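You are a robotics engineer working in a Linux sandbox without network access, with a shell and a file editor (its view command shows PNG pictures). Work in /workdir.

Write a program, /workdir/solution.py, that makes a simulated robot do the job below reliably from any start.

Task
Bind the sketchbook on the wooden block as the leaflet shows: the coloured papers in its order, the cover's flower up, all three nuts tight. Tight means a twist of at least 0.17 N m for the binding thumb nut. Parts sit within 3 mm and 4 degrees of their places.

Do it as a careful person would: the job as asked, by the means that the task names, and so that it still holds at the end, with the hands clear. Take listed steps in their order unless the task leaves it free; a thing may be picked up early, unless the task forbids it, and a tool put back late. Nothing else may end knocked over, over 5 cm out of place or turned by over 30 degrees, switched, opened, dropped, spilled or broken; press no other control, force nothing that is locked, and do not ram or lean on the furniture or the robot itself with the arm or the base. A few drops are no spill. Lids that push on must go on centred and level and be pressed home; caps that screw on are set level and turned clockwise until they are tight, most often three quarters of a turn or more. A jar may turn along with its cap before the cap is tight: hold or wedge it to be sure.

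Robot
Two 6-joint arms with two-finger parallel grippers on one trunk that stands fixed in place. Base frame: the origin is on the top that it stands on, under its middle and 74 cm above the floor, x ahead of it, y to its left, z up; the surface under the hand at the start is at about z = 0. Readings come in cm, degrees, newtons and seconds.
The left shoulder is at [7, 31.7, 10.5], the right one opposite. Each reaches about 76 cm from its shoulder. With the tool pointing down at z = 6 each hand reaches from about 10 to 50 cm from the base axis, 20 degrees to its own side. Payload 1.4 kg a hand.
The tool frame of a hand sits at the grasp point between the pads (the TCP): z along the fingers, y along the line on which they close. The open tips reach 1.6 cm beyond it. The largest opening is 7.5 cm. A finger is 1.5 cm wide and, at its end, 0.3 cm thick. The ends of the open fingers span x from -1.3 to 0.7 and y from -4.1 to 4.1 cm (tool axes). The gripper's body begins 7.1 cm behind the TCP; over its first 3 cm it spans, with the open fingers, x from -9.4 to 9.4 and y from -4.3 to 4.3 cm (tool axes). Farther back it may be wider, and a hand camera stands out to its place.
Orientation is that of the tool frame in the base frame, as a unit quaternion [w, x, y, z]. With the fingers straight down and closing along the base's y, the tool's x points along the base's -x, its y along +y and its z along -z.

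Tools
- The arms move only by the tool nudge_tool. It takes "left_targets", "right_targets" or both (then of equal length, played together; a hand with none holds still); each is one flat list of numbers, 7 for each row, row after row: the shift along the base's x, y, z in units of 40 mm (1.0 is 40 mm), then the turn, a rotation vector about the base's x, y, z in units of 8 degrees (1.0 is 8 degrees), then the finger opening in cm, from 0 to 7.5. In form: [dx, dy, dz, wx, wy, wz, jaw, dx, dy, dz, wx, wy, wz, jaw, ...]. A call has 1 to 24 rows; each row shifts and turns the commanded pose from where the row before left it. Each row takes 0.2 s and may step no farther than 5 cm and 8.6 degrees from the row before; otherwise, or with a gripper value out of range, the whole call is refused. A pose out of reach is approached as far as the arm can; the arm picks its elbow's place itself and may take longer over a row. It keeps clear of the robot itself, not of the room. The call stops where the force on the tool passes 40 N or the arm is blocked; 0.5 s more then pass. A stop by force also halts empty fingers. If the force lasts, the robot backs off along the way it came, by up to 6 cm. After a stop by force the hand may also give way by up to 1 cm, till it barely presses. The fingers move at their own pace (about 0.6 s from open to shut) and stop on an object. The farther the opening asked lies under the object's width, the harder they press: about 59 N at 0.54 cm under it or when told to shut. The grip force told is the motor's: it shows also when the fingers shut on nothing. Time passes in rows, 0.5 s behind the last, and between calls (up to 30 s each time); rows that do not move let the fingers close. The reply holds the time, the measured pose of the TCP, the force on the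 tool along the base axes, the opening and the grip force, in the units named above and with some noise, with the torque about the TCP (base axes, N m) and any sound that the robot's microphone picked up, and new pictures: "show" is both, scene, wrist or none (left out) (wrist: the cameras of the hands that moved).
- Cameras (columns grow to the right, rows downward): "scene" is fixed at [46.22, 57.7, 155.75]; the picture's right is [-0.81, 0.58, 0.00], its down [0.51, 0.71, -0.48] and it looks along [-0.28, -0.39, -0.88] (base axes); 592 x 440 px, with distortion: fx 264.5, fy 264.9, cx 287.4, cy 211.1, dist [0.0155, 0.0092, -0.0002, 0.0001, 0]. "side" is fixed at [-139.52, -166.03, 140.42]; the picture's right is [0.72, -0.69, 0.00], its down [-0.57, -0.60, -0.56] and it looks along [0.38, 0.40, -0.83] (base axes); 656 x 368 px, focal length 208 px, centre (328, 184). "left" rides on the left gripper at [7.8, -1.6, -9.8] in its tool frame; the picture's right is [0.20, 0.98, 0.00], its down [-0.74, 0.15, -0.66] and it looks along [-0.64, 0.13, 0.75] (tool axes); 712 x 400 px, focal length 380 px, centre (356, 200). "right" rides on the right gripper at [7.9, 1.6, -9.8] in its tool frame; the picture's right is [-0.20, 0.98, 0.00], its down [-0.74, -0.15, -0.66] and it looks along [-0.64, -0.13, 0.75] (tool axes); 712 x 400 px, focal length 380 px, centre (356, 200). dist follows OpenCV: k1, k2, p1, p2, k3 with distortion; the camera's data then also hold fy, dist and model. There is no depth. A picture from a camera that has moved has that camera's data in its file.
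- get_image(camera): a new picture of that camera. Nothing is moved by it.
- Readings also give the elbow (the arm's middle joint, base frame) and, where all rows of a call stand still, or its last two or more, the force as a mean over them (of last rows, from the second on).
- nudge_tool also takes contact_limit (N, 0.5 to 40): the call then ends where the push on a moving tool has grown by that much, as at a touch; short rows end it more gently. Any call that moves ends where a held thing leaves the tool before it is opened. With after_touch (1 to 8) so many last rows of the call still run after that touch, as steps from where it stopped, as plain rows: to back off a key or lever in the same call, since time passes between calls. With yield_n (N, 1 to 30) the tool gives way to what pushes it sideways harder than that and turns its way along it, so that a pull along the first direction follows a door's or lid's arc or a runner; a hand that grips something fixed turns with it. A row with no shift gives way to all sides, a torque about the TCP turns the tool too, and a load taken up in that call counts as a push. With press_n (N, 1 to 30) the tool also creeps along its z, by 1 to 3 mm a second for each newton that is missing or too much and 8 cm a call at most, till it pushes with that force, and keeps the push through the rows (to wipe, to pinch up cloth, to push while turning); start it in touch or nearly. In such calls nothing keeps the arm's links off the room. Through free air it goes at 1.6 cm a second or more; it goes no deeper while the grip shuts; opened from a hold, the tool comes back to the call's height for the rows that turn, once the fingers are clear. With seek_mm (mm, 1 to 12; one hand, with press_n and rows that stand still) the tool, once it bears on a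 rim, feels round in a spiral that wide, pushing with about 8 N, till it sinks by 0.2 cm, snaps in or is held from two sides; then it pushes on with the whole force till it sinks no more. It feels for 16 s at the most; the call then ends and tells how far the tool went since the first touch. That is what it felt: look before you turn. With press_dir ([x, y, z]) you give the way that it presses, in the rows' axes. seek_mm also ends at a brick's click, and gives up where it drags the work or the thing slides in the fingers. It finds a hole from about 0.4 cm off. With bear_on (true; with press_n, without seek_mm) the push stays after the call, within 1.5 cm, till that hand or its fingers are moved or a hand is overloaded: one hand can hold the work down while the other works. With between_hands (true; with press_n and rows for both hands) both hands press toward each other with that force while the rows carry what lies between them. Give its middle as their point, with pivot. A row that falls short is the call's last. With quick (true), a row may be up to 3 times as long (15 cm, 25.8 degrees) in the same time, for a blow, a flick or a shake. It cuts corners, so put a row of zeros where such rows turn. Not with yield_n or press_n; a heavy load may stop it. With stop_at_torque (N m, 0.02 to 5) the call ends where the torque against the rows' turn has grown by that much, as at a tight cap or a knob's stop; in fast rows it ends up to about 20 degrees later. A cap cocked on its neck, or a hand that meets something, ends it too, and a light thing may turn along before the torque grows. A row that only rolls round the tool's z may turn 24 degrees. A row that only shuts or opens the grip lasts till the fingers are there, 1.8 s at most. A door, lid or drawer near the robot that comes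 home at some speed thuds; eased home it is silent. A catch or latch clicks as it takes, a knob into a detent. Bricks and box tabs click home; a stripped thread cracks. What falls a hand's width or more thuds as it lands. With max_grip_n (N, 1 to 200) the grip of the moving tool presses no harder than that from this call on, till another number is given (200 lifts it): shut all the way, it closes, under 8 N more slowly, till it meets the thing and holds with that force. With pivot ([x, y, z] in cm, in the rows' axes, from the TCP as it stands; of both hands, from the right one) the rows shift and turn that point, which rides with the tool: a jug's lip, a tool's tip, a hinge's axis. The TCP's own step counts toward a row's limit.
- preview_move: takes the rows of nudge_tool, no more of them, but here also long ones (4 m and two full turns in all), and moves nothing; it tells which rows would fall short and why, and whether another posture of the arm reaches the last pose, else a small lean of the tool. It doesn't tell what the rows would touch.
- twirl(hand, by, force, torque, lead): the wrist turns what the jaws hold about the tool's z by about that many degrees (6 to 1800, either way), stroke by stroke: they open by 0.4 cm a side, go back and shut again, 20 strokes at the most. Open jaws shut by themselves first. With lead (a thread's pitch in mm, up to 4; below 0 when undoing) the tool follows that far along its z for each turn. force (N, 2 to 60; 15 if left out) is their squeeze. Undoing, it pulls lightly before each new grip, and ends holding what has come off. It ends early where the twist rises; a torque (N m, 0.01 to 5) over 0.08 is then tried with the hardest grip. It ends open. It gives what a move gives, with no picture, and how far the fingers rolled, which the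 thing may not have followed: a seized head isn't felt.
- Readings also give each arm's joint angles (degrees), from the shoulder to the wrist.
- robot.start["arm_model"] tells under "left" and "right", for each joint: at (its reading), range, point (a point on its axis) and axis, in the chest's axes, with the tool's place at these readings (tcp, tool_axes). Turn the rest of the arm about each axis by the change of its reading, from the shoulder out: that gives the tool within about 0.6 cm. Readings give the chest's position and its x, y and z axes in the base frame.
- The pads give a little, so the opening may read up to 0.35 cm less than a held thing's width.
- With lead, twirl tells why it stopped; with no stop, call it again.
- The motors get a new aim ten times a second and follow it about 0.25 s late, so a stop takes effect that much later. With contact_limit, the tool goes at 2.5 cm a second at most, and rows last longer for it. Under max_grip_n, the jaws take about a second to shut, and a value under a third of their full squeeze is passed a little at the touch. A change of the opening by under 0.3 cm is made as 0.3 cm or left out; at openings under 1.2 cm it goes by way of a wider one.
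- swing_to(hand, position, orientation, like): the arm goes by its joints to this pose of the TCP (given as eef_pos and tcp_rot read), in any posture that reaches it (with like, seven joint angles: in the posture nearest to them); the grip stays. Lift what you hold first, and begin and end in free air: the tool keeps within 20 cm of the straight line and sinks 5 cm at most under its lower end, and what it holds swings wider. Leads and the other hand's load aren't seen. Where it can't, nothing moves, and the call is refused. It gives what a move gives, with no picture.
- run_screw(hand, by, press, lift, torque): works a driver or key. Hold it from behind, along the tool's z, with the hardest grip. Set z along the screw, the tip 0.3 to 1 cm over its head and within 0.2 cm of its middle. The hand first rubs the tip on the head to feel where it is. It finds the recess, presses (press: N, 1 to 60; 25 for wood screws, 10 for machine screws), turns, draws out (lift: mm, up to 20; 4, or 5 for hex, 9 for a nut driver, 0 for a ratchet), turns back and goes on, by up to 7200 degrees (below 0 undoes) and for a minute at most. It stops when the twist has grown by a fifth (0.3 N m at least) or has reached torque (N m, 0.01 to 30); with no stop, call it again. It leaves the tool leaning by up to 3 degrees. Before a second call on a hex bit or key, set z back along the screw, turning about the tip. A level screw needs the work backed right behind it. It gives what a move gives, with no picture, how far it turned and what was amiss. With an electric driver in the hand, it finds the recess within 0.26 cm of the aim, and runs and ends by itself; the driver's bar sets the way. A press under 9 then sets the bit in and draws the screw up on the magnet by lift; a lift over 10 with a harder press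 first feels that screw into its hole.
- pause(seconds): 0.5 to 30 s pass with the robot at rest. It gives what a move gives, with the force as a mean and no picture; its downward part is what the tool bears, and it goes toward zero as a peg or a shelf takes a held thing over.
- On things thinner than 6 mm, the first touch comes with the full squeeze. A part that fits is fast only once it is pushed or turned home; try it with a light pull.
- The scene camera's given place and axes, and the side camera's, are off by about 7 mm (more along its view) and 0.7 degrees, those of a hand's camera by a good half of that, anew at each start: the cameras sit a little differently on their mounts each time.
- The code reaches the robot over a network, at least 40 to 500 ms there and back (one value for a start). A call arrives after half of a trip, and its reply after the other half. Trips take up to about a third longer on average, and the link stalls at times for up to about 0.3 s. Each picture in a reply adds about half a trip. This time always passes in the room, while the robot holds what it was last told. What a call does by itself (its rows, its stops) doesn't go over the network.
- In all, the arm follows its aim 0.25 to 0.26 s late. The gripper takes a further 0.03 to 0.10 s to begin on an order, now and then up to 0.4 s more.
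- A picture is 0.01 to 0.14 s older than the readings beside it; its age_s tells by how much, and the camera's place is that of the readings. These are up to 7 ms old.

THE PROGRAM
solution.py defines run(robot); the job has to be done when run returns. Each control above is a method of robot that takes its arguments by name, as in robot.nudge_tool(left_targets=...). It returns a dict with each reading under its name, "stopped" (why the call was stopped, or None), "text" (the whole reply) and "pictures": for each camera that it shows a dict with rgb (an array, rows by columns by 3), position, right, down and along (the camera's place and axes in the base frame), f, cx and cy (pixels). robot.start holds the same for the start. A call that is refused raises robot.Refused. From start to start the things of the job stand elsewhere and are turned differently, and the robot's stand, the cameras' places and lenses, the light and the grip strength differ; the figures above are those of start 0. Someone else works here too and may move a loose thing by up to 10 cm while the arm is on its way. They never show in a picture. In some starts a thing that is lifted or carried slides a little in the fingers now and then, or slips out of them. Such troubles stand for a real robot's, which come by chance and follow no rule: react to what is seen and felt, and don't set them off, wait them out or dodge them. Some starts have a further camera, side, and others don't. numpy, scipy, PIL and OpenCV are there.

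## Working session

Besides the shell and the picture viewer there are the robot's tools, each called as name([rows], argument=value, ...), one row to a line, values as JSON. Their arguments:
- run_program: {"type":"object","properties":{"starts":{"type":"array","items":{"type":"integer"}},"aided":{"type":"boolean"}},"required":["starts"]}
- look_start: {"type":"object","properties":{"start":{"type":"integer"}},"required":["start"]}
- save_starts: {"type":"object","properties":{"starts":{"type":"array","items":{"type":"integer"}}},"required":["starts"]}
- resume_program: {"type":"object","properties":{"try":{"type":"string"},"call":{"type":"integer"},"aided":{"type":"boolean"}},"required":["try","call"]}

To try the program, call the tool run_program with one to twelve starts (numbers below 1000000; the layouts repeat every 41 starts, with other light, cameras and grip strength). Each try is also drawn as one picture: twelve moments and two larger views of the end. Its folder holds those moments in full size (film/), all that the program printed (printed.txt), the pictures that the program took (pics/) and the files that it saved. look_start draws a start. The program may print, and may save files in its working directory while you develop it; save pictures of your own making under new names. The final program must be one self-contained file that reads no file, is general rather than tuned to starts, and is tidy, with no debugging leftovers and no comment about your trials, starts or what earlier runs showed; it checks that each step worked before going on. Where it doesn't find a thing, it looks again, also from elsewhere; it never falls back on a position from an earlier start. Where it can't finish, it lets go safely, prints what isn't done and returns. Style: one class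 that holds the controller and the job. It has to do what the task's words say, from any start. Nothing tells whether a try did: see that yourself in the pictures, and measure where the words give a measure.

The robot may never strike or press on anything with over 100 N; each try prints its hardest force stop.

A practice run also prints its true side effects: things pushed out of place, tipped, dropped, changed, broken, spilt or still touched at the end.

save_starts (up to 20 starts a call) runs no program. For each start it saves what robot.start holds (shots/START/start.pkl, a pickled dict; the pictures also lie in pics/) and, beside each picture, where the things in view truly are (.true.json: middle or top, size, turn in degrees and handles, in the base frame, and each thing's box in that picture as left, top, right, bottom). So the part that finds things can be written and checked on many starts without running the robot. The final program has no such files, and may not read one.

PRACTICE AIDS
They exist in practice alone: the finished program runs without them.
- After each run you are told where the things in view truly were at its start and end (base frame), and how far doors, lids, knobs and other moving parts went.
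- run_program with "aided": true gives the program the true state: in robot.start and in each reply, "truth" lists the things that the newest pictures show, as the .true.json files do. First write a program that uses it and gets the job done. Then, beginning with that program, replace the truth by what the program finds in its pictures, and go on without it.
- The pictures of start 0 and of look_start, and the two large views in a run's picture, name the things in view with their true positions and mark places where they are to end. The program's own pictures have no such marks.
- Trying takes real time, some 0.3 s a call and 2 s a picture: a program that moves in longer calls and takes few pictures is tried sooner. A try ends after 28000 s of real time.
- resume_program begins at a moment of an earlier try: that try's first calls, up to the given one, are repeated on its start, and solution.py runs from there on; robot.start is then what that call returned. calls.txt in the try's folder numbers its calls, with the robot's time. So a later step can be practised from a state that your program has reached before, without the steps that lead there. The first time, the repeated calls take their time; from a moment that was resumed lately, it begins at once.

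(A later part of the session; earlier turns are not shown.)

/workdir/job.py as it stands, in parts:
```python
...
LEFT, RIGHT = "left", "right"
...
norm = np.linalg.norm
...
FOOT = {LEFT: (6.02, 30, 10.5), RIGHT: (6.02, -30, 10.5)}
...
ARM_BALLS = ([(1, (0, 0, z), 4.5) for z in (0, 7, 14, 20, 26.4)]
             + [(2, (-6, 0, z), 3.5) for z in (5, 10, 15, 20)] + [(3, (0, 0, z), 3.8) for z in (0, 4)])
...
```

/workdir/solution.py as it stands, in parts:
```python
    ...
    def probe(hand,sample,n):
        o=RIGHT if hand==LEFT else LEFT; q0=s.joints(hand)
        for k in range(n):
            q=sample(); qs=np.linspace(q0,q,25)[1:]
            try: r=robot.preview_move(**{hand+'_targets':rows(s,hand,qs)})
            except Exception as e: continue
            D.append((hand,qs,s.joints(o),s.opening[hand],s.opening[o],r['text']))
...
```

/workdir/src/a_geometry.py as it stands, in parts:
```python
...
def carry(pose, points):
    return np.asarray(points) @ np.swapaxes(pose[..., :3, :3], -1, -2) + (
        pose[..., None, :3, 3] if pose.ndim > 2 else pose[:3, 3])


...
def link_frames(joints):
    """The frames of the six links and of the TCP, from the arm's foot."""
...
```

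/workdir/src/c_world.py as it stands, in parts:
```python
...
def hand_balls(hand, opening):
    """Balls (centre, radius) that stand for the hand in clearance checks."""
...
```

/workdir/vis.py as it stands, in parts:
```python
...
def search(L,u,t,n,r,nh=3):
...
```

View /workdir/m.png

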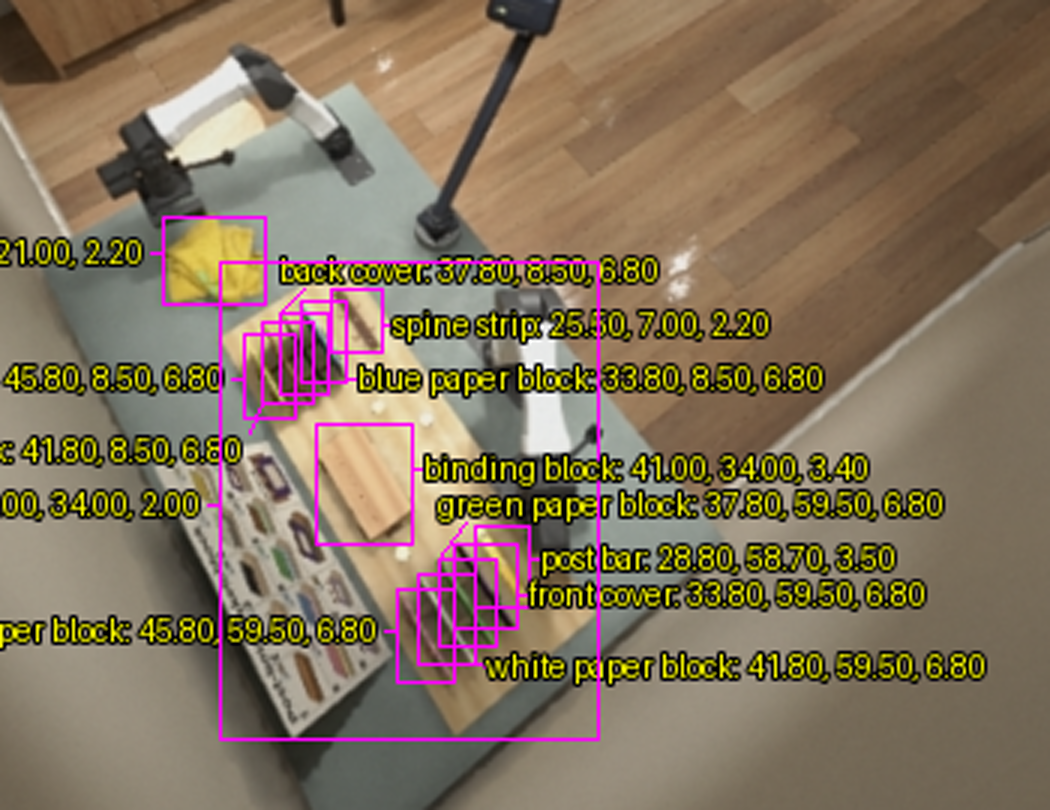

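```bash
cd /workdir; cat > p2.py <<'E'
import pickle,re,collections
from devtools import *
rows=[]
for r in ('018_start46','018_start53'):
    for h,qs,qo,op,oo,t in pickle.load(open('runs/%s/probe.pkl'%r,'rb')):
        m=re.search(r'\(row (\d+): the arm would meet the (\w+)',t)
        k=int(m.group(1))-1 if m else 24
        rows.append((h,qs,qo,op,oo,k,m.group(2) if m else None))
pickle.dump(rows,open('probe_rows.pkl','wb'))
def arm(h,q,op):
    L=link_frames(q); B=hand_balls(h,op)
    c=np.vstack([carry(L[l],[p]) for l,p,_ in ARM_BALLS]+[carry(L[6],B[:,:3])])+FOOT[h]
    return c,np.r_[[r for _,_,r in ARM_BALLS],B[:,3]]
n=len(ARM_BALLS)
print('LEFT hits')
for h,qs,qo,op,oo,k,w in rows:
    if w=='robot':
        q=qs[k]; c,r=arm(h,q,op); L=link_frames(q)
        d=norm(c[n-2:,:2]-FOOT[h][:2],axis=1)-r[n-2:]; low=c[n-2:,2]<18
        i=np.argmin(np.where(low,d,99))
        dp=norm(c[:,:2]-[0,0],axis=1)-r
        up=(cdist(c[n:],c[:5])-r[n:,None]).min()
        j=np.argmin((cdist(c[n:],c[:5])-r[n:,None]).min(1))
        fo=(cdist(c[n:],c[5:9])-r[n:,None]).min(1); 
        print(h,q.round(),'col %.1f ball %d at'%(d[i],i-2),(c[n-2+i]-FOOT[h]).round(1),'pole %.1f'%dp.min(),'upper %.1f ball %d'%(up,j),'fore %.1f %d'%(fo.min(),fo.argmin()))
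E
python3 p2.py
```

```text
LEFT hits
left [ 25.   8. 136.  71.  47.  -0.] col 6.3 ball 3 at [5.5 6.1 6.4] pole 27.3 upper 3.7 ball 3 fore 6.3 17
left [ 27. -15. 135.  67. -54.  45.] col 5.4 ball 3 at [6.8 2.9 2.7] pole 23.3 upper 4.0 ball 3 fore 6.4 17
left [ 32.  12. 128.  85.  -0.  32.] col 5.4 ball 20 at [ 5.1  2.3 -2.9] pole 27.5 upper 4.5 ball 20 fore 5.6 17
left [-14. -46. 138.  82.   1. -11.] col 5.0 ball 99 at [5.4 3.2 5.5] pole 24.4 upper 3.6 ball 3 fore 5.7 17
left [-77.   0. 141.  55. -37. -19.] col 10.1 ball 3 at [ -5.8 -10.6   5.5] pole 5.0 upper 8.8 ball 3 fore 7.1 17
left [-14. -11. 133.  70. -17.  17.] col 4.0 ball 3 at [ 5.9 -1.4  7.1] pole 24.4 upper 3.3 ball 3 fore 6.4 17
left [-30. -43. 142.  75. -16. -76.] col 5.1 ball 91 at [ 4.4 -4.7  3.1] pole 13.6 upper 3.9 ball 73 fore 6.2 17
left [-85.  -8. 119.  38. -35. -26.] col 26.2 ball 99 at [ -1.4 -27.4   5. ] pole -0.2 upper 18.4 ball 3 fore 7.8 17
left [ 26.  -2. 143.  68. -25. -18.] col 6.0 ball 71 at [ 6.9  0.6 -4. ] pole 26.9 upper 4.7 ball 99 fore 6.5 17
left [ 46.  -3. 144.  66.  48. -52.] col 5.0 ball 3 at [ 6.5  2.8 -3.4] pole 26.7 upper 4.2 ball 3 fore 6.5 17
left [-81. -22. 115.  33. -54. -62.] col 12.9 ball -2 at [  2.6 -16.5  29.3] pole -0.6 upper 22.9 ball 3 fore 7.8 17
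left [ 50. -40. 131.  82.   5.  34.] col 4.6 ball 98 at [4.3 4.  7.3] pole 14.3 upper 4.7 ball 32 fore 5.8 17
left [ 68. -33. 148.  62. -22. -43.] col 6.4 ball 99 at [ 5.5  5.2 -0.4] pole 14.0 upper 4.6 ball 99 fore 6.9 17
left [-87. -19. 113.  40. -24.   5.] col 14.4 ball -2 at [  1.1 -18.2  29.1] pole -0.0 upper 17.7 ball 3 fore 7.8 17
left [-30. -25. 134.  83. -23.  -7.] col 5.9 ball 99 at [ 6.2 -3.6  4.2] pole 17.9 upper 4.2 ball 59 fore 5.6 17
left [-101.    2.  131.   75.  -42.  -64.] col 12.7 ball 85 at [ -6.  -12.6  -0.5] pole 1.7 upper 10.8 ball 85 fore 6.0 17
left [-80.  13. 114.  73. -15.   6.] col 16.1 ball 2 at [  1.3 -17.1   6.9] pole 2.4 upper 9.5 ball 3 fore 6.2 17
left [-62.   3. 139.  75.  43. -46.] col 5.0 ball 3 at [ 0.1 -7.   0.5] pole 15.6 upper 3.4 ball 3 fore 6.0 17
left [ 64. -13. 143.  66.  38.  15.] col 4.2 ball 3 at [-2.7  5.6  7.1] pole 22.5 upper 3.9 ball 3 fore 6.6 17
left [ 54.  16. 137.  78. -57.  76.] col 5.0 ball 3 at [ 3.2  6.2 -3.1] pole 27.9 upper 3.9 ball 3 fore 5.8 17
left [ -5.  17. 133.  80.  45. -39.] col 5.9 ball 3 at [ 7.5 -2.7  1.9] pole 26.4 upper 4.3 ball 3 fore 5.7 17
left [-59.  12. 142.  34. -60. -75.] col 17.5 ball 85 at [  3.2 -18.5  -8.9] pole 2.9 upper 16.6 ball 17 fore 7.7 17
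left [ -4.  13. 151.  61. -51. -57.] col 6.6 ball 85 at [ 5.6 -5.4 -7. ] pole 16.9 upper 7.7 ball 91 fore 6.7 17
left [ 79.  26. 137.  79. -36.  62.] col 6.2 ball 3 at [-3.2  7.6 -0. ] pole 28.1 upper 4.7 ball 3 fore 5.8 17
left [ 15.  -3. 137.  81. -17. -38.] col 5.5 ball 71 at [ 6.3 -1.2  0.7] pole 26.4 upper 3.8 ball 71 fore 5.8 17
left [ 26. -51. 137.  74.  22.  13.] col 5.8 ball 98 at [6.2 3.4 4.9] pole 19.8 upper 3.2 ball 3 fore 6.2 17
left [-51. -25. 141.  82.  24.  65.] col 4.8 ball 72 at [ 5.  -3.3  1.6] pole 20.1 upper 3.3 ball 72 fore 5.7 17
left [ 12. -38. 145.  75.  28.  49.] col 5.0 ball 96 at [3.7 5.  2.6] pole 23.7 upper 4.0 ball 92 fore 6.1 17
left [-17.   6. 134.  77. -12. -64.] col 7.9 ball 23 at [ 5.  -6.3 -5. ] pole 19.6 upper 6.6 ball 67 fore 6.1 17
left [ 48.  -0. 144.  44.  48.  -7.] col 5.9 ball 3 at [ 3.3  7.1 -2. ] pole 27.8 upper 4.3 ball 3 fore 7.5 17
left [-79. -52. 142.  74.  -1.  82.] col 4.5 ball 92 at [ 1.3 -5.5  3.7] pole 14.4 upper 3.6 ball 78 fore 6.2 17
left [ 42. -25. 137.  81. -42.  67.] col 4.5 ball 3 at [1.4 6.4 3.2] pole 19.5 upper 4.0 ball 3 fore 5.6 17
right [ 88.  19. 109.  56. -15. -29.] col 20.1 ball 3 at [ 6.4 21.1  3.2] pole 3.4 upper 16.3 ball 3 fore 7.2 17
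right [ 82.  33.  98. -10. -44.  42.] col 41.5 ball 17 at [ 6.5 45.   6.9] pole 6.5 upper 29.1 ball 17 fore 8.3 17
right [ 74.  42.  93. -17.  56. -58.] col 37.4 ball -2 at [11.2 39.6  6.8] pole 10.4 upper 29.0 ball 17 fore 8.1 17
right [ 75.  13. 111.  64.  36. -34.] col 16.5 ball 3 at [ 5.8 17.6  3. ] pole 2.0 upper 13.4 ball 3 fore 6.7 17
right [ 89.  20.  83.  68.  43. -36.] col 34.3 ball 49 at [-10.4  33.3   6.8] pole 1.8 upper 20.1 ball 3 fore 6.4 17
left [-102.    3.  127.   81.  -48.   32.] col 9.8 ball 2 at [ -3.9 -10.1   7.3] pole 0.7 upper 4.2 ball 3 fore 5.6 17
left [ 57.  -1. 138.  76. -18. -27.] col 5.7 ball 27 at [ 5.8  1.3 -4.6] pole 27.7 upper 4.3 ball 71 fore 6.1 17
left [-70.   8. 123.  40. -50.  31.] col 17.2 ball 3 at [  5.3 -18.5  -2. ] pole 1.2 upper 15.3 ball 3 fore 7.6 17
left [ 75.   9. 131.  79.  55. -26.] col 6.2 ball 3 at [1.2 8.1 5. ] pole 28.1 upper 3.5 ball 3 fore 5.7 17
left [-88.  20. 137.  84.  30. -92.] col 4.9 ball 33 at [ 4.3 -2.9 -3.7] pole 4.2 upper 4.0 ball 71 fore 5.5 17
left [ 65.  -4. 134.  66.  14.   2.] col 5.1 ball 3 at [2.7 6.6 5.6] pole 26.3 upper 3.8 ball 3 fore 6.7 17
left [-98.   2. 121.  59.   4.  83.] col 19.9 ball 94 at [ -0.8 -21.1   0.4] pole -0.3 upper 17.9 ball 94 fore 7.0 17
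left [ 12.  -9. 134.  73. -44.  49.] col 5.5 ball 3 at [6.8 3.2 3.2] pole 25.3 upper 4.4 ball 3 fore 6.1 17
left [ 21. -37. 140.  77.  -7. -89.] col 5.1 ball 89 at [6.  2.  3.4] pole 21.4 upper 3.7 ball 73 fore 6.1 17
left [ 70. -37. 133.  69. -54.  28.] col 2.1 ball 3 at [3.4 2.4 7.5] pole 12.5 upper 4.4 ball 3 fore 6.3 17
left [  5.   9. 137.  82.  23.  14.] col 5.1 ball 48 at [ 4.4  3.6 -1.8] pole 26.7 upper 3.6 ball 70 fore 5.7 17
left [ 36.  15. 149.  53.  62.  63.] col 9.8 ball 84 at [ 3.  10.6 -7.9] pole 27.6 upper 10.7 ball 90 fore 7.0 17
left [-65. -33. 168.  55.  54.  77.] col 3.7 ball 17 at [ 3.8 -6.7  1.4] pole 20.2 upper 1.9 ball 17 fore 7.0 17
left [ 13. -25. 162.  60. -60. -75.] col 5.6 ball 17 at [9.4 1.7 2.6] pole 18.8 upper 4.0 ball 17 fore 6.7 17
left [ 89.  13. 124.  76.  -6.  73.] col 10.9 ball 20 at [-1.5 10.9 -6.9] pole 28.1 upper 10.6 ball 70 fore 6.1 17
left [  5. -43. 142.  73.  32. -40.] col 3.6 ball 3 at [ 3.7 -4.3  3.1] pole 24.9 upper 3.7 ball 3 fore 6.2 17
left [ 13. -29. 139.  78. -10. -73.] col 5.7 ball 93 at [6.9 0.  3.6] pole 23.4 upper 4.2 ball 61 fore 6.0 17
left [-102.  -34.  143.   73.   20.  -55.] col 4.9 ball 99 at [ 1.8 -5.9  2.4] pole 12.0 upper 3.9 ball 99 fore 6.3 17
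left [-91. -15. 118.  32. -17. -28.] col 30.6 ball 59 at [ -3.2 -31.2   6.9] pole -1.5 upper 21.1 ball 3 fore 8.1 17
left [ 78. -24. 148.  40. -52.  52.] col 9.3 ball 3 at [ 1.8 11.2 -4.4] pole 17.4 upper 8.3 ball 3 fore 7.6 17
left [ 86. -10. 134.  66. -18.  16.] col 4.8 ball 3 at [0.5 6.8 5.9] pole 23.6 upper 4.1 ball 3 fore 6.7 17
left [-57.   4. 141.  65. -44. -71.] col 10.1 ball 85 at [  2.4 -11.1  -3.9] pole 6.8 upper 9.0 ball 85 fore 6.6 17
left [-69. -17. 150.  21. -54. -88.] col 15.9 ball 17 at [  6.5 -18.8   6. ] pole 0.1 upper 14.9 ball 17 fore 8.1 17
left [-88. -43. 136.  29. -53.  49.] col 16.7 ball 3 at [  0.8 -18.7   7. ] pole 2.4 upper 16.1 ball 3 fore 7.9 17
left [-52.   4. 138.  59.  54. -28.] col 6.0 ball 3 at [ 5.5 -5.8 -1.2] pole 19.6 upper 4.1 ball 3 fore 6.8 17
left [ -7. -26. 138.  71. -42.  54.] col 4.6 ball 3 at [6.3 1.9 2.8] pole 22.0 upper 3.6 ball 3 fore 6.3 17
left [ 66. -31. 129.  85. -13.   9.] col 7.8 ball 21 at [ 2.8  7.4 -0.7] pole 14.9 upper 3.7 ball 3 fore 5.5 17
left [-79.   9. 117.  50. -34.  60.] col 21.6 ball 3 at [  9.2 -21.8  -1.6] pole 0.7 upper 19.7 ball 3 fore 7.3 17
left [ 34. -30. 157.  49.  43.  42.] col 7.5 ball 3 at [-3.4  8.9  5.2] pole 19.4 upper 6.6 ball 13 fore 7.3 17
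left [ 22. -20. 136.  83. -24.  43.] col 5.6 ball 1 at [5.  4.4 7.4] pole 22.9 upper 3.3 ball 3 fore 5.6 17
left [  6. -38. 140.  77. -20.  -2.] col 5.6 ball 15 at [7.3 0.6 5.7] pole 24.5 upper 3.4 ball 3 fore 6.0 17
left [-71. -17. 139.  62.  32.  13.] col 4.8 ball 3 at [ 5.8 -3.6  6.3] pole 13.7 upper 4.8 ball 3 fore 6.8 17
left [ 84. -47. 143.  83. -35. -37.] col 3.7 ball 97 at [4.5 1.9 4.1] pole 8.9 upper 3.7 ball 91 fore 5.6 17
left [ 58. -31. 139.  65. -42.  53.] col 5.3 ball 3 at [1.6 7.2 2.1] pole 15.7 upper 3.9 ball 3 fore 6.6 17
right [ 95.  33.  96.  23. -52.  20.] col 35.0 ball 3 at [-2.1 36.9 -7.3] pole -0.0 upper 27.8 ball 17 fore 8.1 17
right [  90.   -5.   58.  -18.   67. -103.] col 11.5 ball -2 at [ 0.1 15.3 45.9] pole 1.5 upper 28.9 ball 17 fore 8.0 17
right [ 79.  23. 106.  -0.  13.   2.] col 35.7 ball 3 at [ 3.9 37.5 -4. ] pole 8.2 upper 29.1 ball 17 fore 8.5 17
right [ 69.  44. 108.  71.  34. -47.] col 17.0 ball 3 at [ 9.7 16.3 -5.5] pole 5.0 upper 14.2 ball 3 fore 6.3 17
right [ 81.  29. 103.  34.  36.  24.] col 28.2 ball 3 at [-4.3 29.9  0.5] pole -0.3 upper 22.9 ball 3 fore 7.9 17
right [ 87.  -2.  83.  64.  57. -59.] col 20.3 ball -2 at [ 1.2 24.1 36.4] pole -0.3 upper 23.9 ball 17 fore 6.5 17
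right [ 73.  34. 109.  41.  58. -69.] col 26.9 ball 3 at [  9.   27.5 -13.4] pole 2.5 upper 25.1 ball 17 fore 7.5 17
right [ 92.  -3.  74.  77.  47. -80.] col 18.0 ball -2 at [-0.6 21.8 40.2] pole -0.5 upper 22.4 ball 17 fore 5.9 17
right [ 90.  12. 103.  43.  36.  85.] col 32.6 ball 98 at [-8.9 32.6  6.4] pole 2.2 upper 25.7 ball 17 fore 7.6 17
right [ 76.  23. 107.  43.  39. -50.] col 26.2 ball 3 at [ 9.4 26.6 -5. ] pole 4.7 upper 24.2 ball 3 fore 7.6 17
right [ 95.  33. 100.  75. -39.  14.] col 19.1 ball 3 at [-1.7 21.   2. ] pole -0.1 upper 13.1 ball 3 fore 6.1 17
```

```bash
cd /workdir; cat > p3.py <<'E'
import pickle,re,collections
from devtools import *
rows=pickle.load(open('probe_rows.pkl','rb'))
def arm(h,q,op):
    L=link_frames(q); B=hand_balls(h,op)
    c=np.vstack([carry(L[l],[p]) for l,p,_ in ARM_BALLS]+[carry(L[6],B[:,:3])])+FOOT[h]
    return c,np.r_[[r for _,_,r in ARM_BALLS],B[:,3]]
n=len(ARM_BALLS)
def sep(h,q,op,qo,oo):
    a=arm(h,q,op); b=arm(RIGHT if h==LEFT else LEFT,qo,oo)
    d=cdist(a[0],b[0])-a[1][:,None]-b[1]; i,j=np.unravel_index(d.argmin(),d.shape); return d.min(),i-n,j-n
hit=[];ok=[]
for h,qs,qo,op,oo,k,w in rows:
    if h==RIGHT:
        if w=='other': hit.append((sep(h,qs[k],op,qo,oo),sep(h,qs[max(k-1,0)],op,qo,oo)[0]))
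        ok+=[sep(h,q,op,qo,oo) for q in qs[max(k-3,0):k]]
for x in sorted(hit)[::-1][:45]: print('%.1f %d %d | before %.1f'%(*x[0],x[1]))
print(['%.1f %d %d'%x for x in sorted(ok)[:25]])
def seg(P,a,b):
    t=np.clip((P-a)@(b-a)/((b-a)@(b-a)),0,1); return norm(P-a-t[:,None]*(b-a),axis=1)
def feats(h,q,op):
    c,r=arm(h,q,op); F=np.array(FOOT[h]); L=link_frames(q)
    col=(seg(c[n-2:],F-[0,0,10],F)-r[n-2:]).min()
    up=(seg(c[n:],F+L[1][:3,3],F+L[2][:3,3])-r[n:]).min()
    pole=(seg(c,np.zeros(3),np.array([0,0,200.]))-r).min()
    foot=(seg(c,np.zeros(3),np.array([0,0,4.]))-r).min()
    return col,up,pole,foot
H=np.array([feats(h,qs[k],op) for h,qs,qo,op,oo,k,w in rows if w=='robot'])
O=np.array([feats(h,q,op) for h,qs,qo,op,oo,k,w in rows for q in qs[max(k-4,0):k]])
print('ok minima',np.sort(O,0)[:12].T.round(1))
for R in ((5.5,3.5,2.5,7),(6,4,2.5,7),(6.5,4,3,8),(6.2,3.5,3,9),(7,4.5,3,9)):
    print(R,'missed',(~(H<R).any(1)).sum(),len(H),'excluded',(O<R).any(1).sum(),len(O))
print(H[~(H<(6.2,3.5,3,7)).any(1)].round(1))
print(H[(H[:,0]<9)][:,:2].round(1).tolist())
E
python3 p3.py
```

```text
5.3 17 -7 | before 7.2
4.8 17 20 | before 5.5
4.4 21 -6 | before 6.0
4.3 42 99 | before 3.0
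4.2 4 21 | before 4.8
4.1 3 -6 | before 4.0
3.9 18 -6 | before 4.3
2.8 61 49 | before 2.4
2.7 17 3 | before 2.6
2.7 29 -7 | before 1.9
2.3 20 -8 | before 4.0
1.6 17 3 | before 0.9
1.1 21 -6 | before 1.3
1.0 17 70 | before 2.3
0.9 20 -2 | before 2.2
0.8 72 27 | before 1.0
0.7 21 -6 | before 3.0
0.6 98 -2 | before 1.5
0.5 81 -2 | before 1.4
0.5 6 3 | before -0.2
0.5 85 -8 | before 3.4
0.4 85 -4 | before 0.8
0.3 3 3 | before -0.3
0.3 18 -6 | before 0.7
0.3 21 -1 | before 1.1
0.2 27 -8 | before 3.2
0.1 51 33 | before -0.1
0.0 21 -4 | before 0.4
-0.0 3 51 | before -1.5
-0.1 85 32 | before -0.3
-0.1 3 3 | before -0.7
-0.2 3 -2 | before 0.9
-0.4 18 -10 | before 1.2
-0.5 -2 3 | before 0.8
-0.5 18 -7 | before 2.1
-0.5 29 -8 | before 1.5
-0.5 22 -4 | before 0.2
-0.5 16 84 | before -1.5
-0.6 17 20 | before 0.9
-0.8 16 3 | before -1.8
-0.8 85 -8 | before 2.1
-0.9 21 -9 | before 1.4
-0.9 19 -8 | before 1.7
-0.9 17 3 | before -1.4
-1.0 19 -9 | before -0.8
['-3.2 81 16', '-2.9 5 3', '-2.5 16 98', '-2.4 11 98', '-2.4 3 93', '-2.3 14 3', '-2.3 15 86', '-2.3 5 3', '-2.3 14 82', '-2.2 12 80', '-2.2 8 3', '-2.2 14 3', '-2.2 99 4', '-2.2 16 40', '-2.2 15 82', '-2.1 6 62', '-2.1 3 15', '-2.1 3 15', '-2.1 75 72', '-2.1 4 80', '-2.1 4 2', '-2.0 15 94', '-2.0 3 45', '-2.0 5 3', '-2.0 85 3']
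ok minima [[ 5.2  5.3  5.4  5.6  5.7  5.7  5.8  6.   6.1  6.1  6.1  6.1]
 [ 3.3  3.3  3.5  3.6  3.6  3.8  3.8  4.   4.   4.   4.   4.1]
 [-2.1 -2.  -1.8 -1.6 -1.5 -1.3 -1.3 -1.1 -1.1 -1.  -1.  -0.9]
 [ 4.3  5.   5.2  5.3  5.3  5.4  5.5  5.5  5.7  5.7  5.7  5.8]]
(5.5, 3.5, 2.5, 7) missed 30 82 excluded 133 1840
(6, 4, 2.5, 7) missed 17 82 excluded 142 1840
(6.5, 4, 3, 8) missed 12 82 excluded 201 1840
(6.2, 3.5, 3, 9) missed 17 82 excluded 203 1840
(7, 4.5, 3, 9) missed 9 82 excluded 249 1840
[[ 8.4  3.7 27.3 28. ]
 [ 6.6  4.7 14.3 25.6]
 [ 6.4  4.6 14.  26.5]
 [ 7.5  3.9 22.5 28.7]
 [ 6.6  7.7 16.9 17. ]
 [ 6.2  4.3 28.1 28.7]
 [ 7.9  6.6 19.6 22.5]
 [36.4 29.1  6.5 18.5]
 [37.9 29.  10.4 19.9]
 [ 6.5  4.1 12.5 25.5]
 [ 9.8 10.7 27.6 28.2]
 [10.9 10.6 28.1 28.7]
 [ 9.3  8.3 17.4 27.9]
 [ 7.   3.7 23.6 28.7]
 [10.1  9.   6.8  7.1]
 [ 7.9  6.6 19.4 27.6]
 [ 7.3  4.6 13.7 17.5]
 [33.9 28.9  8.2 10.6]]
[[8.4, 3.7], [5.9, 3.9], [5.4, 4.5], [5.6, 3.0], [7.3, 3.3], [5.7, 3.9], [6.0, 4.7], [5.0, 4.2], [6.6, 4.7], [6.4, 4.6], [6.0, 4.2], [5.1, 3.3], [7.5, 3.9], [5.0, 3.9], [6.2, 3.3], [6.6, 7.7], [6.2, 4.3], [5.5, 3.8], [6.9, 3.1], [5.0, 3.3], [5.5, 4.0], [7.9, 6.6], [5.9, 4.3], [5.4, 3.6], [5.3, 3.8], [5.7, 4.3], [7.6, 3.4], [4.9, 4.0], [7.1, 3.5], [6.1, 3.9], [5.6, 3.7], [6.5, 4.1], [5.1, 3.3], [3.9, 1.9], [5.8, 4.0], [4.4, 3.5], [6.1, 4.2], [5.4, 3.9], [7.0, 3.7], [6.0, 4.1], [5.2, 3.6], [7.8, 3.1], [7.9, 6.6], [7.2, 3.3], [6.0, 3.0], [7.3, 4.6], [4.9, 3.7], [5.6, 3.9]]
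```

```bash
cd /workdir; cat h3.py; echo ------; cat h4.py; echo -----; cat f4.py | head -30; echo ----; cat h9.py; grep -n "fall\|out of reach" -r runs/016_start*/calls.txt | head -5; sed -n 1,12p runs/016_start74/calls.txt | cut -c1-200
```

```text
from f4 import *
import time,sys
L=pickle.load(open('layouts.pkl','rb'))
def desc(r):
    if r is None: return 'NONE'
    p,g=r; t=p@g; return 'y%.0f w%.0f l%.0f'%(heading(t@inverse(DOWN)),np.degrees(np.arccos(-t[2,2])),np.degrees(np.arctan2(g[0,2],-g[2,2])))
part=int(sys.argv[1])
for st in list(L)[part::2]:
    B,nuts,bar=L[st]; b=mk(B); setq(b,RIGHT,PARKED[RIGHT]); out=[]
    for i,(c,t) in enumerate(nuts): b.poses[NUTS[i]]=shift(*c)@turn(y=-t)
    for c,yaw,t in bar[:1]:
        if t<20:
            b.poses['bar']=shift(*c)@turn(z=yaw-90)@shift(0,0,-2.2)
            r=b.choose_grasp('bar',LOOSE['bar'].fitting,[SEAT,shift(0,0,3)@SEAT]); 
            if r is None or t: out.append('bar%s t%d '%(c,t)+desc(r))
        else:
            for f in (0,180):
                b.poses['bar']=shift(*c)@turn(z=yaw-90+f)@turn(y=96)@shift(0,0,-2.2); out.append('barT '+desc(b.choose_grasp('bar',LOOSE['bar'].moving)))
    b.poses['bar']=SEAT
    for i,(c,t) in enumerate(nuts):
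        n=NUTS[i]; r=b.choose_grasp(n,LOOSE[n].fitting,without=ORDER+('strip',),extra=FINISHED)
        if r is None: out.append('%s t%d late:%s early:%s'%(c.round(1),t,desc(b.choose_grasp(n,LOOSE[n].moving,without=ORDER+('strip',),extra=FINISHED)),desc(b.choose_grasp(n,LOOSE[n].moving))))
        elif t: out.append('t%d fit %s'%(t,desc(r)))
    print(st,B[:2],len(nuts),len(bar),' | '.join(out),flush=True)
------
from f4 import *
import sys
B=eval(sys.argv[1]); b=mk(B); setq(b,RIGHT,PARKED[RIGHT]); b.poses['bar']=SEAT; n=NUTS[0]
print(B)
for x in np.arange(11,-29,-2.5):
    s=''
    for y in np.arange(40,-41,-2.5):
        z=1.5 if abs(x+6)<15 else .6; b.poses[n]=shift(x,y,z)
        if distances(b.scene([n,'board']),np.array([[x,y,z]]))[0]<1.2 or distances(board_shape()[1:],np.array([[x,y,z]]))[0]<1.2: s+='#'; continue
        late=dict(without=ORDER+('strip',),extra=FINISHED)
        s+='.' if b.choose_grasp(n,LOOSE[n].fitting,**late) else 'l' if b.choose_grasp(n,LOOSE[n].moving,**late) else 'e' if b.choose_grasp(n,LOOSE[n].moving) else 'X'
    print('%6.1f'%x,s,flush=True)
-----
from f3 import *
def setq(b,h,q):
    M=shift(*FOOT[h])@link_frames(q)[6]; x,y,z,w=Rotation.from_matrix(M[:3,:3]).as_quat(); b.state=dict(b.state); b.state[h+'_eef_pos']=M[:3,3]; b.state[h+'_tcp_rot']=[w,x,y,z]
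def who(b,h,q,op,without=(),load=None):
    o=RIGHT if h==LEFT else LEFT; c,r=b.balls(h,q[None],op,load); c=c[0]; best=[]
    for n in list(b.poses)+['keep']:
        if n in without: continue
        d=distances(KEEP_OUT if n=='keep' else placed(b.poses[n],b.shapes[n]),c)-r; best.append((d.min().round(1),n,int(d.argmin())))
    c2,r2=b.balls(o,b.joints(o)[None],b.opening[o],None); d=norm(c[:,None]-c2[0],axis=2)-r[:,None]-r2; i=np.unravel_index(d.argmin(),d.shape); best.append((d.min().round(1),'arm%d'%i[1],int(i[0])))
    return ' '.join('%s:%.1f(%d)'%(n,d,i) for d,n,i in sorted(best)[:4])
if __name__=='__main__':
  for b in BS:
    b.poses['bar']=SEAT
    # watch pose search
    res=[]
    for cx,cy,cz in itertools.product((0,2,4),(0,2),(33,)):
      for a in range(0,360,10):
        cam=shift(cx,cy,cz)@turn(z=a)@turn(x=180); M=cam@inverse(MOUNT[LEFT]); q=b.solve(LEFT,M)
        if joint_room(q)>5: res.append((cx,cy,a,int(joint_room(q))))
    print([r for r in res if r[1]==0])
  for gy,a in((-3,25),(-4.5,20),(-4.5,25),(-4.5,35),(-5.8,15)):
    print(gy,a)
    for b in BS[:2]:
        setq(b,LEFT,[45,0,82,85,-40,-90])
        for z,tilt in((6.3,5),(12,5)):
            M=shift(2.7,0,z)@turn(y=tilt)@shift(-4.8,0,0)@G(-5,gy,a); q=b.solve(RIGHT,M); print('  ',z,who(b,RIGHT,q,.8))
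----
from devtools import *
rng=np.random.default_rng(1)
A=[rod((0,0,.14),1.2,.72),ring((0,0,.6),.32)]
Bm=A+[ring((0,0,.6),1.12)]
cases=[('016_start72',490,None),('016_start72',492,None),('016_start72',496,None),('016_start72',504,None),('016_start74',488,None),('016_start74',490,None),('016_start74',495,None),('016_start74',499,None)]
for run,n,_ in cases:
    v=loadview(run,n); B=[t['centre'] for t in loadview(run,3).truth+loadview(run,5).truth if t['name']=='binding block'][0]
    T=[np.array(t['centre'])-[B[0],B[1],0] for t in v.truth if 'nut' in t['name'] and t['centre'][2]>8][0]
    R=np.eye(4); R[:3,:3]=v.poses['nut 1'][:3,:3]
    for nm,sh in (('old',NUT),('A',A),('B',Bm)):
        res=[]
        for k in range(6):
            p=shift(*(T+rng.normal(0,.12,3)))@turn(z=75)
            f=fit_pose([v],sh,p,spread(.15,(3,3,.01)),step=.12,tries=1500); res.append(np.r_[f.pose[:3,3]-T,gap(turn(z=75),f.pose)[3:5]/DEG,f.share])
        res=np.array(res); print(run[-2:],n,nm,np.median(res,0),'sd',res.std(0))
1 1.2 s nudge_tool
2 5.5 s nudge_tool
3 5.6 s get_image
4 9.5 s nudge_tool
5 9.6 s get_image
6 11.8 s nudge_tool
7 11.9 s get_image
8 14.6 s nudge_tool
9 14.7 s get_image
10 17.1 s nudge_tool
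11 17.2 s get_image
12 18.6 s nudge_tool
```

```bash
cd /workdir; grep -h "TROUBLE" runs/016_start*/dev.log | sed 's/^ *[0-9]* //' | sort | uniq -c; for r in runs/016_start*; do echo $r $(grep -c MARK $r/dev.log) $(grep TROUBLE $r/dev.log | awk '{print $1}' | tr '\n' ' '); done; grep -n "TROUBLE" -B22 runs/016_start54/dev.log | grep -v "truth xx" | cut -c1-210 | sed -n 1,60p
```

```text
     24 TROUBLE a pose is out of reach
      3 TROUBLE the brown paper did not go over the posts
      4 TROUBLE the front cover did not go over the posts
      2 TROUBLE the green paper did not go over the posts
      4 TROUBLE the left hand missed the blue paper
      4 TROUBLE the nut 1 could not be picked up
      4 TROUBLE the nut 2 could not be picked up
      4 TROUBLE the yellow paper is not in its rack
      4 TROUBLE there is no way to grasp the strip
runs/016_start46 5 179 191 199 206
runs/016_start49 0 35 72 110 145
runs/016_start53 11 415 420 425 430
runs/016_start54 10 371 389 454 474 504 575 592 616 645
runs/016_start55 0 35 72 109 147
runs/016_start56 7 295 309 323 337
runs/016_start58 0 35 72 108 144
runs/016_start62 12 646 754 862 962
runs/016_start65 0 35 72 110 147
runs/016_start72 12 520 520 520 520
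runs/016_start74 13 761 964 1175 1386
runs/016_start79 0 35 72 110 147
353-350  step right [-0.15 0.12 -0.19 | -0.45 -0.00 0.28] went [-0.16 0.08 -0.21 | -0.22 -0.03 0.00] F[-0. -4.  0.] T[-0.02  0.04 -0.01] w0.42
354-351 sight green paper 1.00 190 at [-1.69 -0.16 12.40 | 0.37 3.30 -0.62] d [0.16 -0.07 0.03 | 0.12 0.07 0.00] truth [-1.7 -0.2 12.3] y-91 t3
355-352 sight green paper 1.00 190 at [-1.70 -0.16 12.40 | 0.38 3.28 -0.62] d [-0.00 0.00 0.00 | 0.01 -0.02 0.00] truth [-1.7 -0.2 12.3] y-91 t3
356-353  step right [-0.16 0.10 -0.85 | -0.36 -0.02 0.27] went [0.03 0.07 -0.89 | -0.38 0.18 0.12] F[-1. -5.  0.] T[-0.02 -0.02  0.02] w0.42
357-354 sight green paper 1.00 191 at [-1.68 -0.08 11.48 | -0.05 3.48 -0.63] d [-0.00 -0.00 0.01 | -0.06 0.02 -0.12] truth [-1.6 -0.1 11.4] y-91 t3
358-355  step right [-0.11 0.02 0.01 | 0.05 -0.14 0.19] went [-0.13 0.04 0.06 | 0.07 -0.37 0.33] F[ 1. -0.  0.] T[-0.04  0.06  0.  ] w0.42
359-356 sight green paper 1.00 190 at [-1.77 -0.07 11.53 | 0.00 3.15 -0.34] d [0.07 -0.06 -0.04 | -0.01 0.04 -0.04] truth [-1.7 -0.1 11.5] y-90 t3
360-357  step right [-0.07 0.02 -0.00 | 0.00 0.06 -0.02] went [-0.02 0.01 0.02 | 0.00 0.00 0.00] F[0. 1. 0.] T[-0.07  0.05 -0.03] w0.42
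361-358 sight green paper 1.00 190 at [-1.78 -0.07 11.52 | 0.00 3.18 -0.31] d [0.01 -0.01 -0.02 | 0.00 0.03 0.03] truth [-1.7 -0.1 11.5] y-90 t3
362-359  step right [-0.06 0.02 0.00 | 0.00 0.05 -0.04] went [-0.21 0.10 0.07 | 0.07 -0.04 0.18] F[ 0. -3. -1.] T[ 0.01  0.02 -0.01] w0.42
363-360 sight green paper 1.00 189 at [-1.97 0.06 11.63 | 0.03 2.98 -0.17] d [0.04 0.01 0.03 | -0.04 -0.15 -0.04] truth [-1.9  0.  11.6] y-90 t3
364-361  step right [0.06 -0.06 -0.06 | -0.02 0.17 -0.14] went [-0.03 0.02 0.03 | 0.06 -0.04 -0.18] F[-1. -3. -0.] T[ 0.   -0.02  0.03] w0.42
365-362 sight green paper 1.00 189 at [-2.01 0.07 11.67 | 0.12 2.96 -0.34] d [-0.02 0.00 0.00 | 0.02 0.02 0.01] truth [-2.   0.  11.6] y-90 t3
366-363  step right [0.09 -0.08 -0.08 | -0.08 0.20 -0.02] went [0.15 -0.08 -0.11 | 0.25 0.54 -0.11] F[2. 3. 0.] T[-0.01  0.02  0.01] w0.42
367-364 sight green paper 0.99 186 at [-2.02 0.05 11.44 | 0.41 3.67 -0.27] d [-0.17 0.06 -0.09 | 0.05 0.17 0.18] truth [-2.   0.  11.4] y-90 t4
368-365  step right [0.10 -0.05 0.05 | -0.29 -0.27 -0.05] went [0.08 -0.06 0.00 | -0.43 -0.21 -0.11] F[ 0.  1. -0.] T[-0.01  0.04 -0.02] w0.42
369-366 sight green paper 1.00 188 at [-2.02 0.05 11.46 | -0.17 3.25 -0.28] d [-0.10 0.07 0.03 | -0.15 -0.21 0.11] truth [-2.   0.  11.4] y-90 t3
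370-367  line right [-6.55 -4.65 10.73] err [0.03 -0.08 0.74 | 1.02 -0.30 0.06] F[-0. -1.  2.] T[-0.04 -0.12  0.  ] w0.42 room 22
371-368 sight green paper 0.98 186 at [-1.84 -0.08 11.37 | 1.12 2.96 -0.26] d [-0.09 0.03 0.16 | 0.08 -0.00 0.02] truth [-1.8 -0.1 11.3] y-90 t3
372-369  line right [-6.38 -4.69  9.88] err [-0.03 0.03 1.29 | 2.97 -0.76 -0.04] F[ 0. -3.  5.] T[-0.1  -0.44 -0.01] w0.43 room 22
373-370 sight green paper 1.00 189 at [-1.65 -0.04 11.43 | 2.96 1.84 -0.40] d [0.06 -0.03 0.17 | -0.03 -0.66 -0.10] truth [-1.6 -0.1 11.4] y-90 t4
374-371  line right [-6.62 -4.66 14.27] err [0.03 0.06 -1.81 | -3.03 0.77 -0.06] F[ 1.  0. -0.] T[ 0.06 -0.11  0.05] w0.43 room 21
375:371 TROUBLE the green paper did not go over the posts
376-371  route left 0 vias to [ 33.  -8.  95.  70. -26. -99.] 0.0s
377-373  jaws left 7.5 F[ 0. -1. -0.] T[0.01 0.04 0.01] w7.49 g 0.1
378-374 locate left 0.95 389  [0.00 -0.00 0.12 | -0.18 -0.07 -0.11]
379-374 sight bar 0.00 0 at [3.48 -0.09 5.98 | -0.26 -6.93 -0.37] d [0.00 0.00 0.00 | 0.00 0.00 0.00] truth [ 3.2 -0.1  8.2] y-89 t12
380-374  route right 0 vias to [ 79.  47.  86. -33. -59.  97.] 0.0s
381-376  line right [-6.62 -4.66 14.27] err [-0.01 -0.09 0.04 | -0.00 -0.25 0.34] F[ 1.  2. -0.] T[-0.07  0.05  0.02] w0.42 room 21
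382-377 sight green paper 1.00 189 at [-1.77 -0.18 14.06 | -0.06 3.49 -0.09] d [0.14 -0.08 -0.16 | -0.05 0.48 -0.06] truth [-1.8 -0.2 13.9] y-90 t4
383-378  step right [-0.14 0.18 -1.70 | 0.06 -0.24 -0.27] went [-0.28 0.15 -1.28 | 0.44 -0.21 -0.08] F[ 0. -0.  1.] T[-0.05  0.06  0.05] w0.42
384-379 sight green paper 0.99 188 at [-1.90 -0.11 12.82 | 0.45 3.31 -0.26] d [0.14 -0.08 -0.02 | 0.06 0.02 -0.11] truth [-1.9 -0.1 12.7] y-90 t3
385-380  step right [0.01 0.08 -0.41 | -0.44 -0.05 -0.09] went [0.01 0.10 -0.43 | -0.23 -0.03 -0.22] F[-0. -3.  0.] T[-0.05  0.06  0.02] w0.42
386-381 sight green paper 1.00 190 at [-1.87 -0.02 12.40 | 0.25 3.39 -0.42] d [-0.00 0.01 0.03 | 0.03 0.11 0.07] truth [-1.9  0.  12.3] y-90 t3
387-382 sight green paper 0.99 189 at [-1.88 -0.02 12.40 | 0.26 3.39 -0.41] d [-0.00 0.00 0.00 | 0.01 0.01 0.00] truth [-1.9  0.  12.3] y-90 t3
388-383  step right [0.00 -0.01 -0.88 | -0.25 -0.12 0.06] went [-0.02 -0.00 -0.90 | -0.18 0.03 0.07] F[ 0. -2.  1.] T[-0.05  0.02  0.03] w0.42
389-384 sight green paper 1.00 189 at [-1.89 -0.03 11.49 | 0.05 3.42 -0.46] d [0.02 -0.01 0.00 | -0.04 -0.01 -0.12] truth [-1.9  0.  11.4] y-90 t3
390-385  line right [-6.81 -4.52 10.57] err [0.11 0.03 0.86 | 1.58 -0.50 -0.21] F[-1. -4.  3.] T[-0.07 -0.18  0.02] w0.42 room 22
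391-386 sight green paper 1.00 188 at [-1.85 0.04 11.46 | 1.69 2.67 -0.43] d [-0.21 0.06 0.07 | 0.09 -0.09 0.09] truth [-1.9  0.  11.3] y-91 t3
392-387  line right [-6.53 -4.58  9.82] err [-0.02 0.05 1.33 | 2.76 -0.89 -0.03] F[-1. -3.  5.] T[-0.08 -0.43 -0.02] w0.43 room 22
393-388 sight green paper 1.00 188 at [-1.81 0.05 11.45 | 2.77 1.81 -0.20] d [-0.10 0.05 0.17 | -0.01 -0.56 0.10] truth [-1.8  0.1 11.3] y-90 t3
394-389  line right [-6.63 -4.62 14.19] err [0.09 -0.03 -1.96 | -2.81 0.74 0.42] F[-1. -1.  0.] T[ 0.06 -0.06  0.02] w0.43 room 21
395:389 TROUBLE the green paper did not go over the posts
--
438-434  jaws left 7.5 F[-0. -2. -2.] T[0.04 0.   0.02] w7.50 g 0.0
439-435 locate left 0.83 545  [-0.02 0.07 0.03 | -0.08 -0.07 -0.01]
440-435 sight bar 0.66 123 at [3.60 -0.08 5.98 | -0.25 -9.62 -0.55] d [0.11 0.01 0.01 | 0.00 -2.69 -0.17] truth [2.6 0.  8.4] y-87 t6
441-435  route right 0 vias to [ 79.  45.  84. -27. -58. 101.] 0.0s
442-437  line right [-7.   -4.37 15.04] err [0.01 0.08 0.16 | 0.31 -0.21 0.30] F[0. 0. 1.] T[-0.08  0.03  0.02] w0.42 room 18
443-438 sight brown paper 1.00 185 at [-2.24 0.25 14.65 | 0.02 5.78 -0.25] d [-0.29 0.15 0.07 | -0.31 -0.08 -0.00] truth [-2.2  0.2 14.6] y90 t174
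444-439  step right [0.26 -0.23 -2.04 | 0.00 0.26 -0.31] went [0.16 -0.30 -2.22 | -0.08 0.27 -0.80] F[-0. -2.  0.] T[-0.07  0.04 -0.02] w0.42
445-440 sight brown paper 1.00 188 at [-2.10 -0.05 12.43 | 0.02 5.97 -0.90] d [-0.07 0.06 0.03 | 0.05 -0.09 0.16] truth [-2.1 -0.1 12.4] y89 t174
446-441 sight brown paper 1.00 188 at [-2.09 -0.05 12.43 | 0.04 5.97 -0.90] d [0.00 -0.00 -0.00 | 0.02 0.00 -0.01] truth [-2.1 -0.1 12.4] y89 t174
447-442  step right [0.17 0.03 -0.70 | 0.02 0.12 0.35] went [0.17 -0.08 -0.59 | 0.23 0.03 0.12] F[-0.  1.  0.] T[-0.11  0.04  0.  ] w0.42
448-443 sight brown paper 0.99 186 at [-1.89 -0.14 11.84 | 0.31 6.01 -0.91] d [0.04 -0.02 -0.01 | 0.05 0.01 -0.14] truth [-1.9 -0.2 11.8] y89 t174
449-444  step right [-0.02 0.07 -0.07 | -0.18 0.05 0.26] went [-0.02 0.06 -0.07 | -0.00 0.00 0.00] F[-1. -4.  2.] T[-0.05 -0.01  0.04] w0.42
450-445 sight brown paper 0.99 187 at [-1.87 -0.13 11.79 | 0.37 5.96 -0.97] d [0.05 -0.05 0.01 | 0.05 -0.05 -0.06] truth [-1.8 -0.2 11.7] y89 t174
451-446  step right [-0.03 0.06 -0.02 | -0.22 0.09 0.30] went [0.05 0.11 0.10 | 0.17 0.07 0.27] F[-1. -3.  0.] T[ 0.    0.02 -0.03] w0.42
452-447 sight brown paper 0.99 188 at [-1.88 0.02 11.85 | 0.58 6.07 -0.65] d [-0.04 0.01 -0.04 | 0.05 0.04 0.04] truth [-1.9  0.  11.8] y89 t174
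453-448  step right [-0.04 -0.02 -0.06 | -0.38 0.00 0.10] went [-0.04 -0.01 -0.02 | 0.15 -0.11 0.35] F[0. 2. 0.] T[-0.05 -0.03 -0.02] w0.42
```

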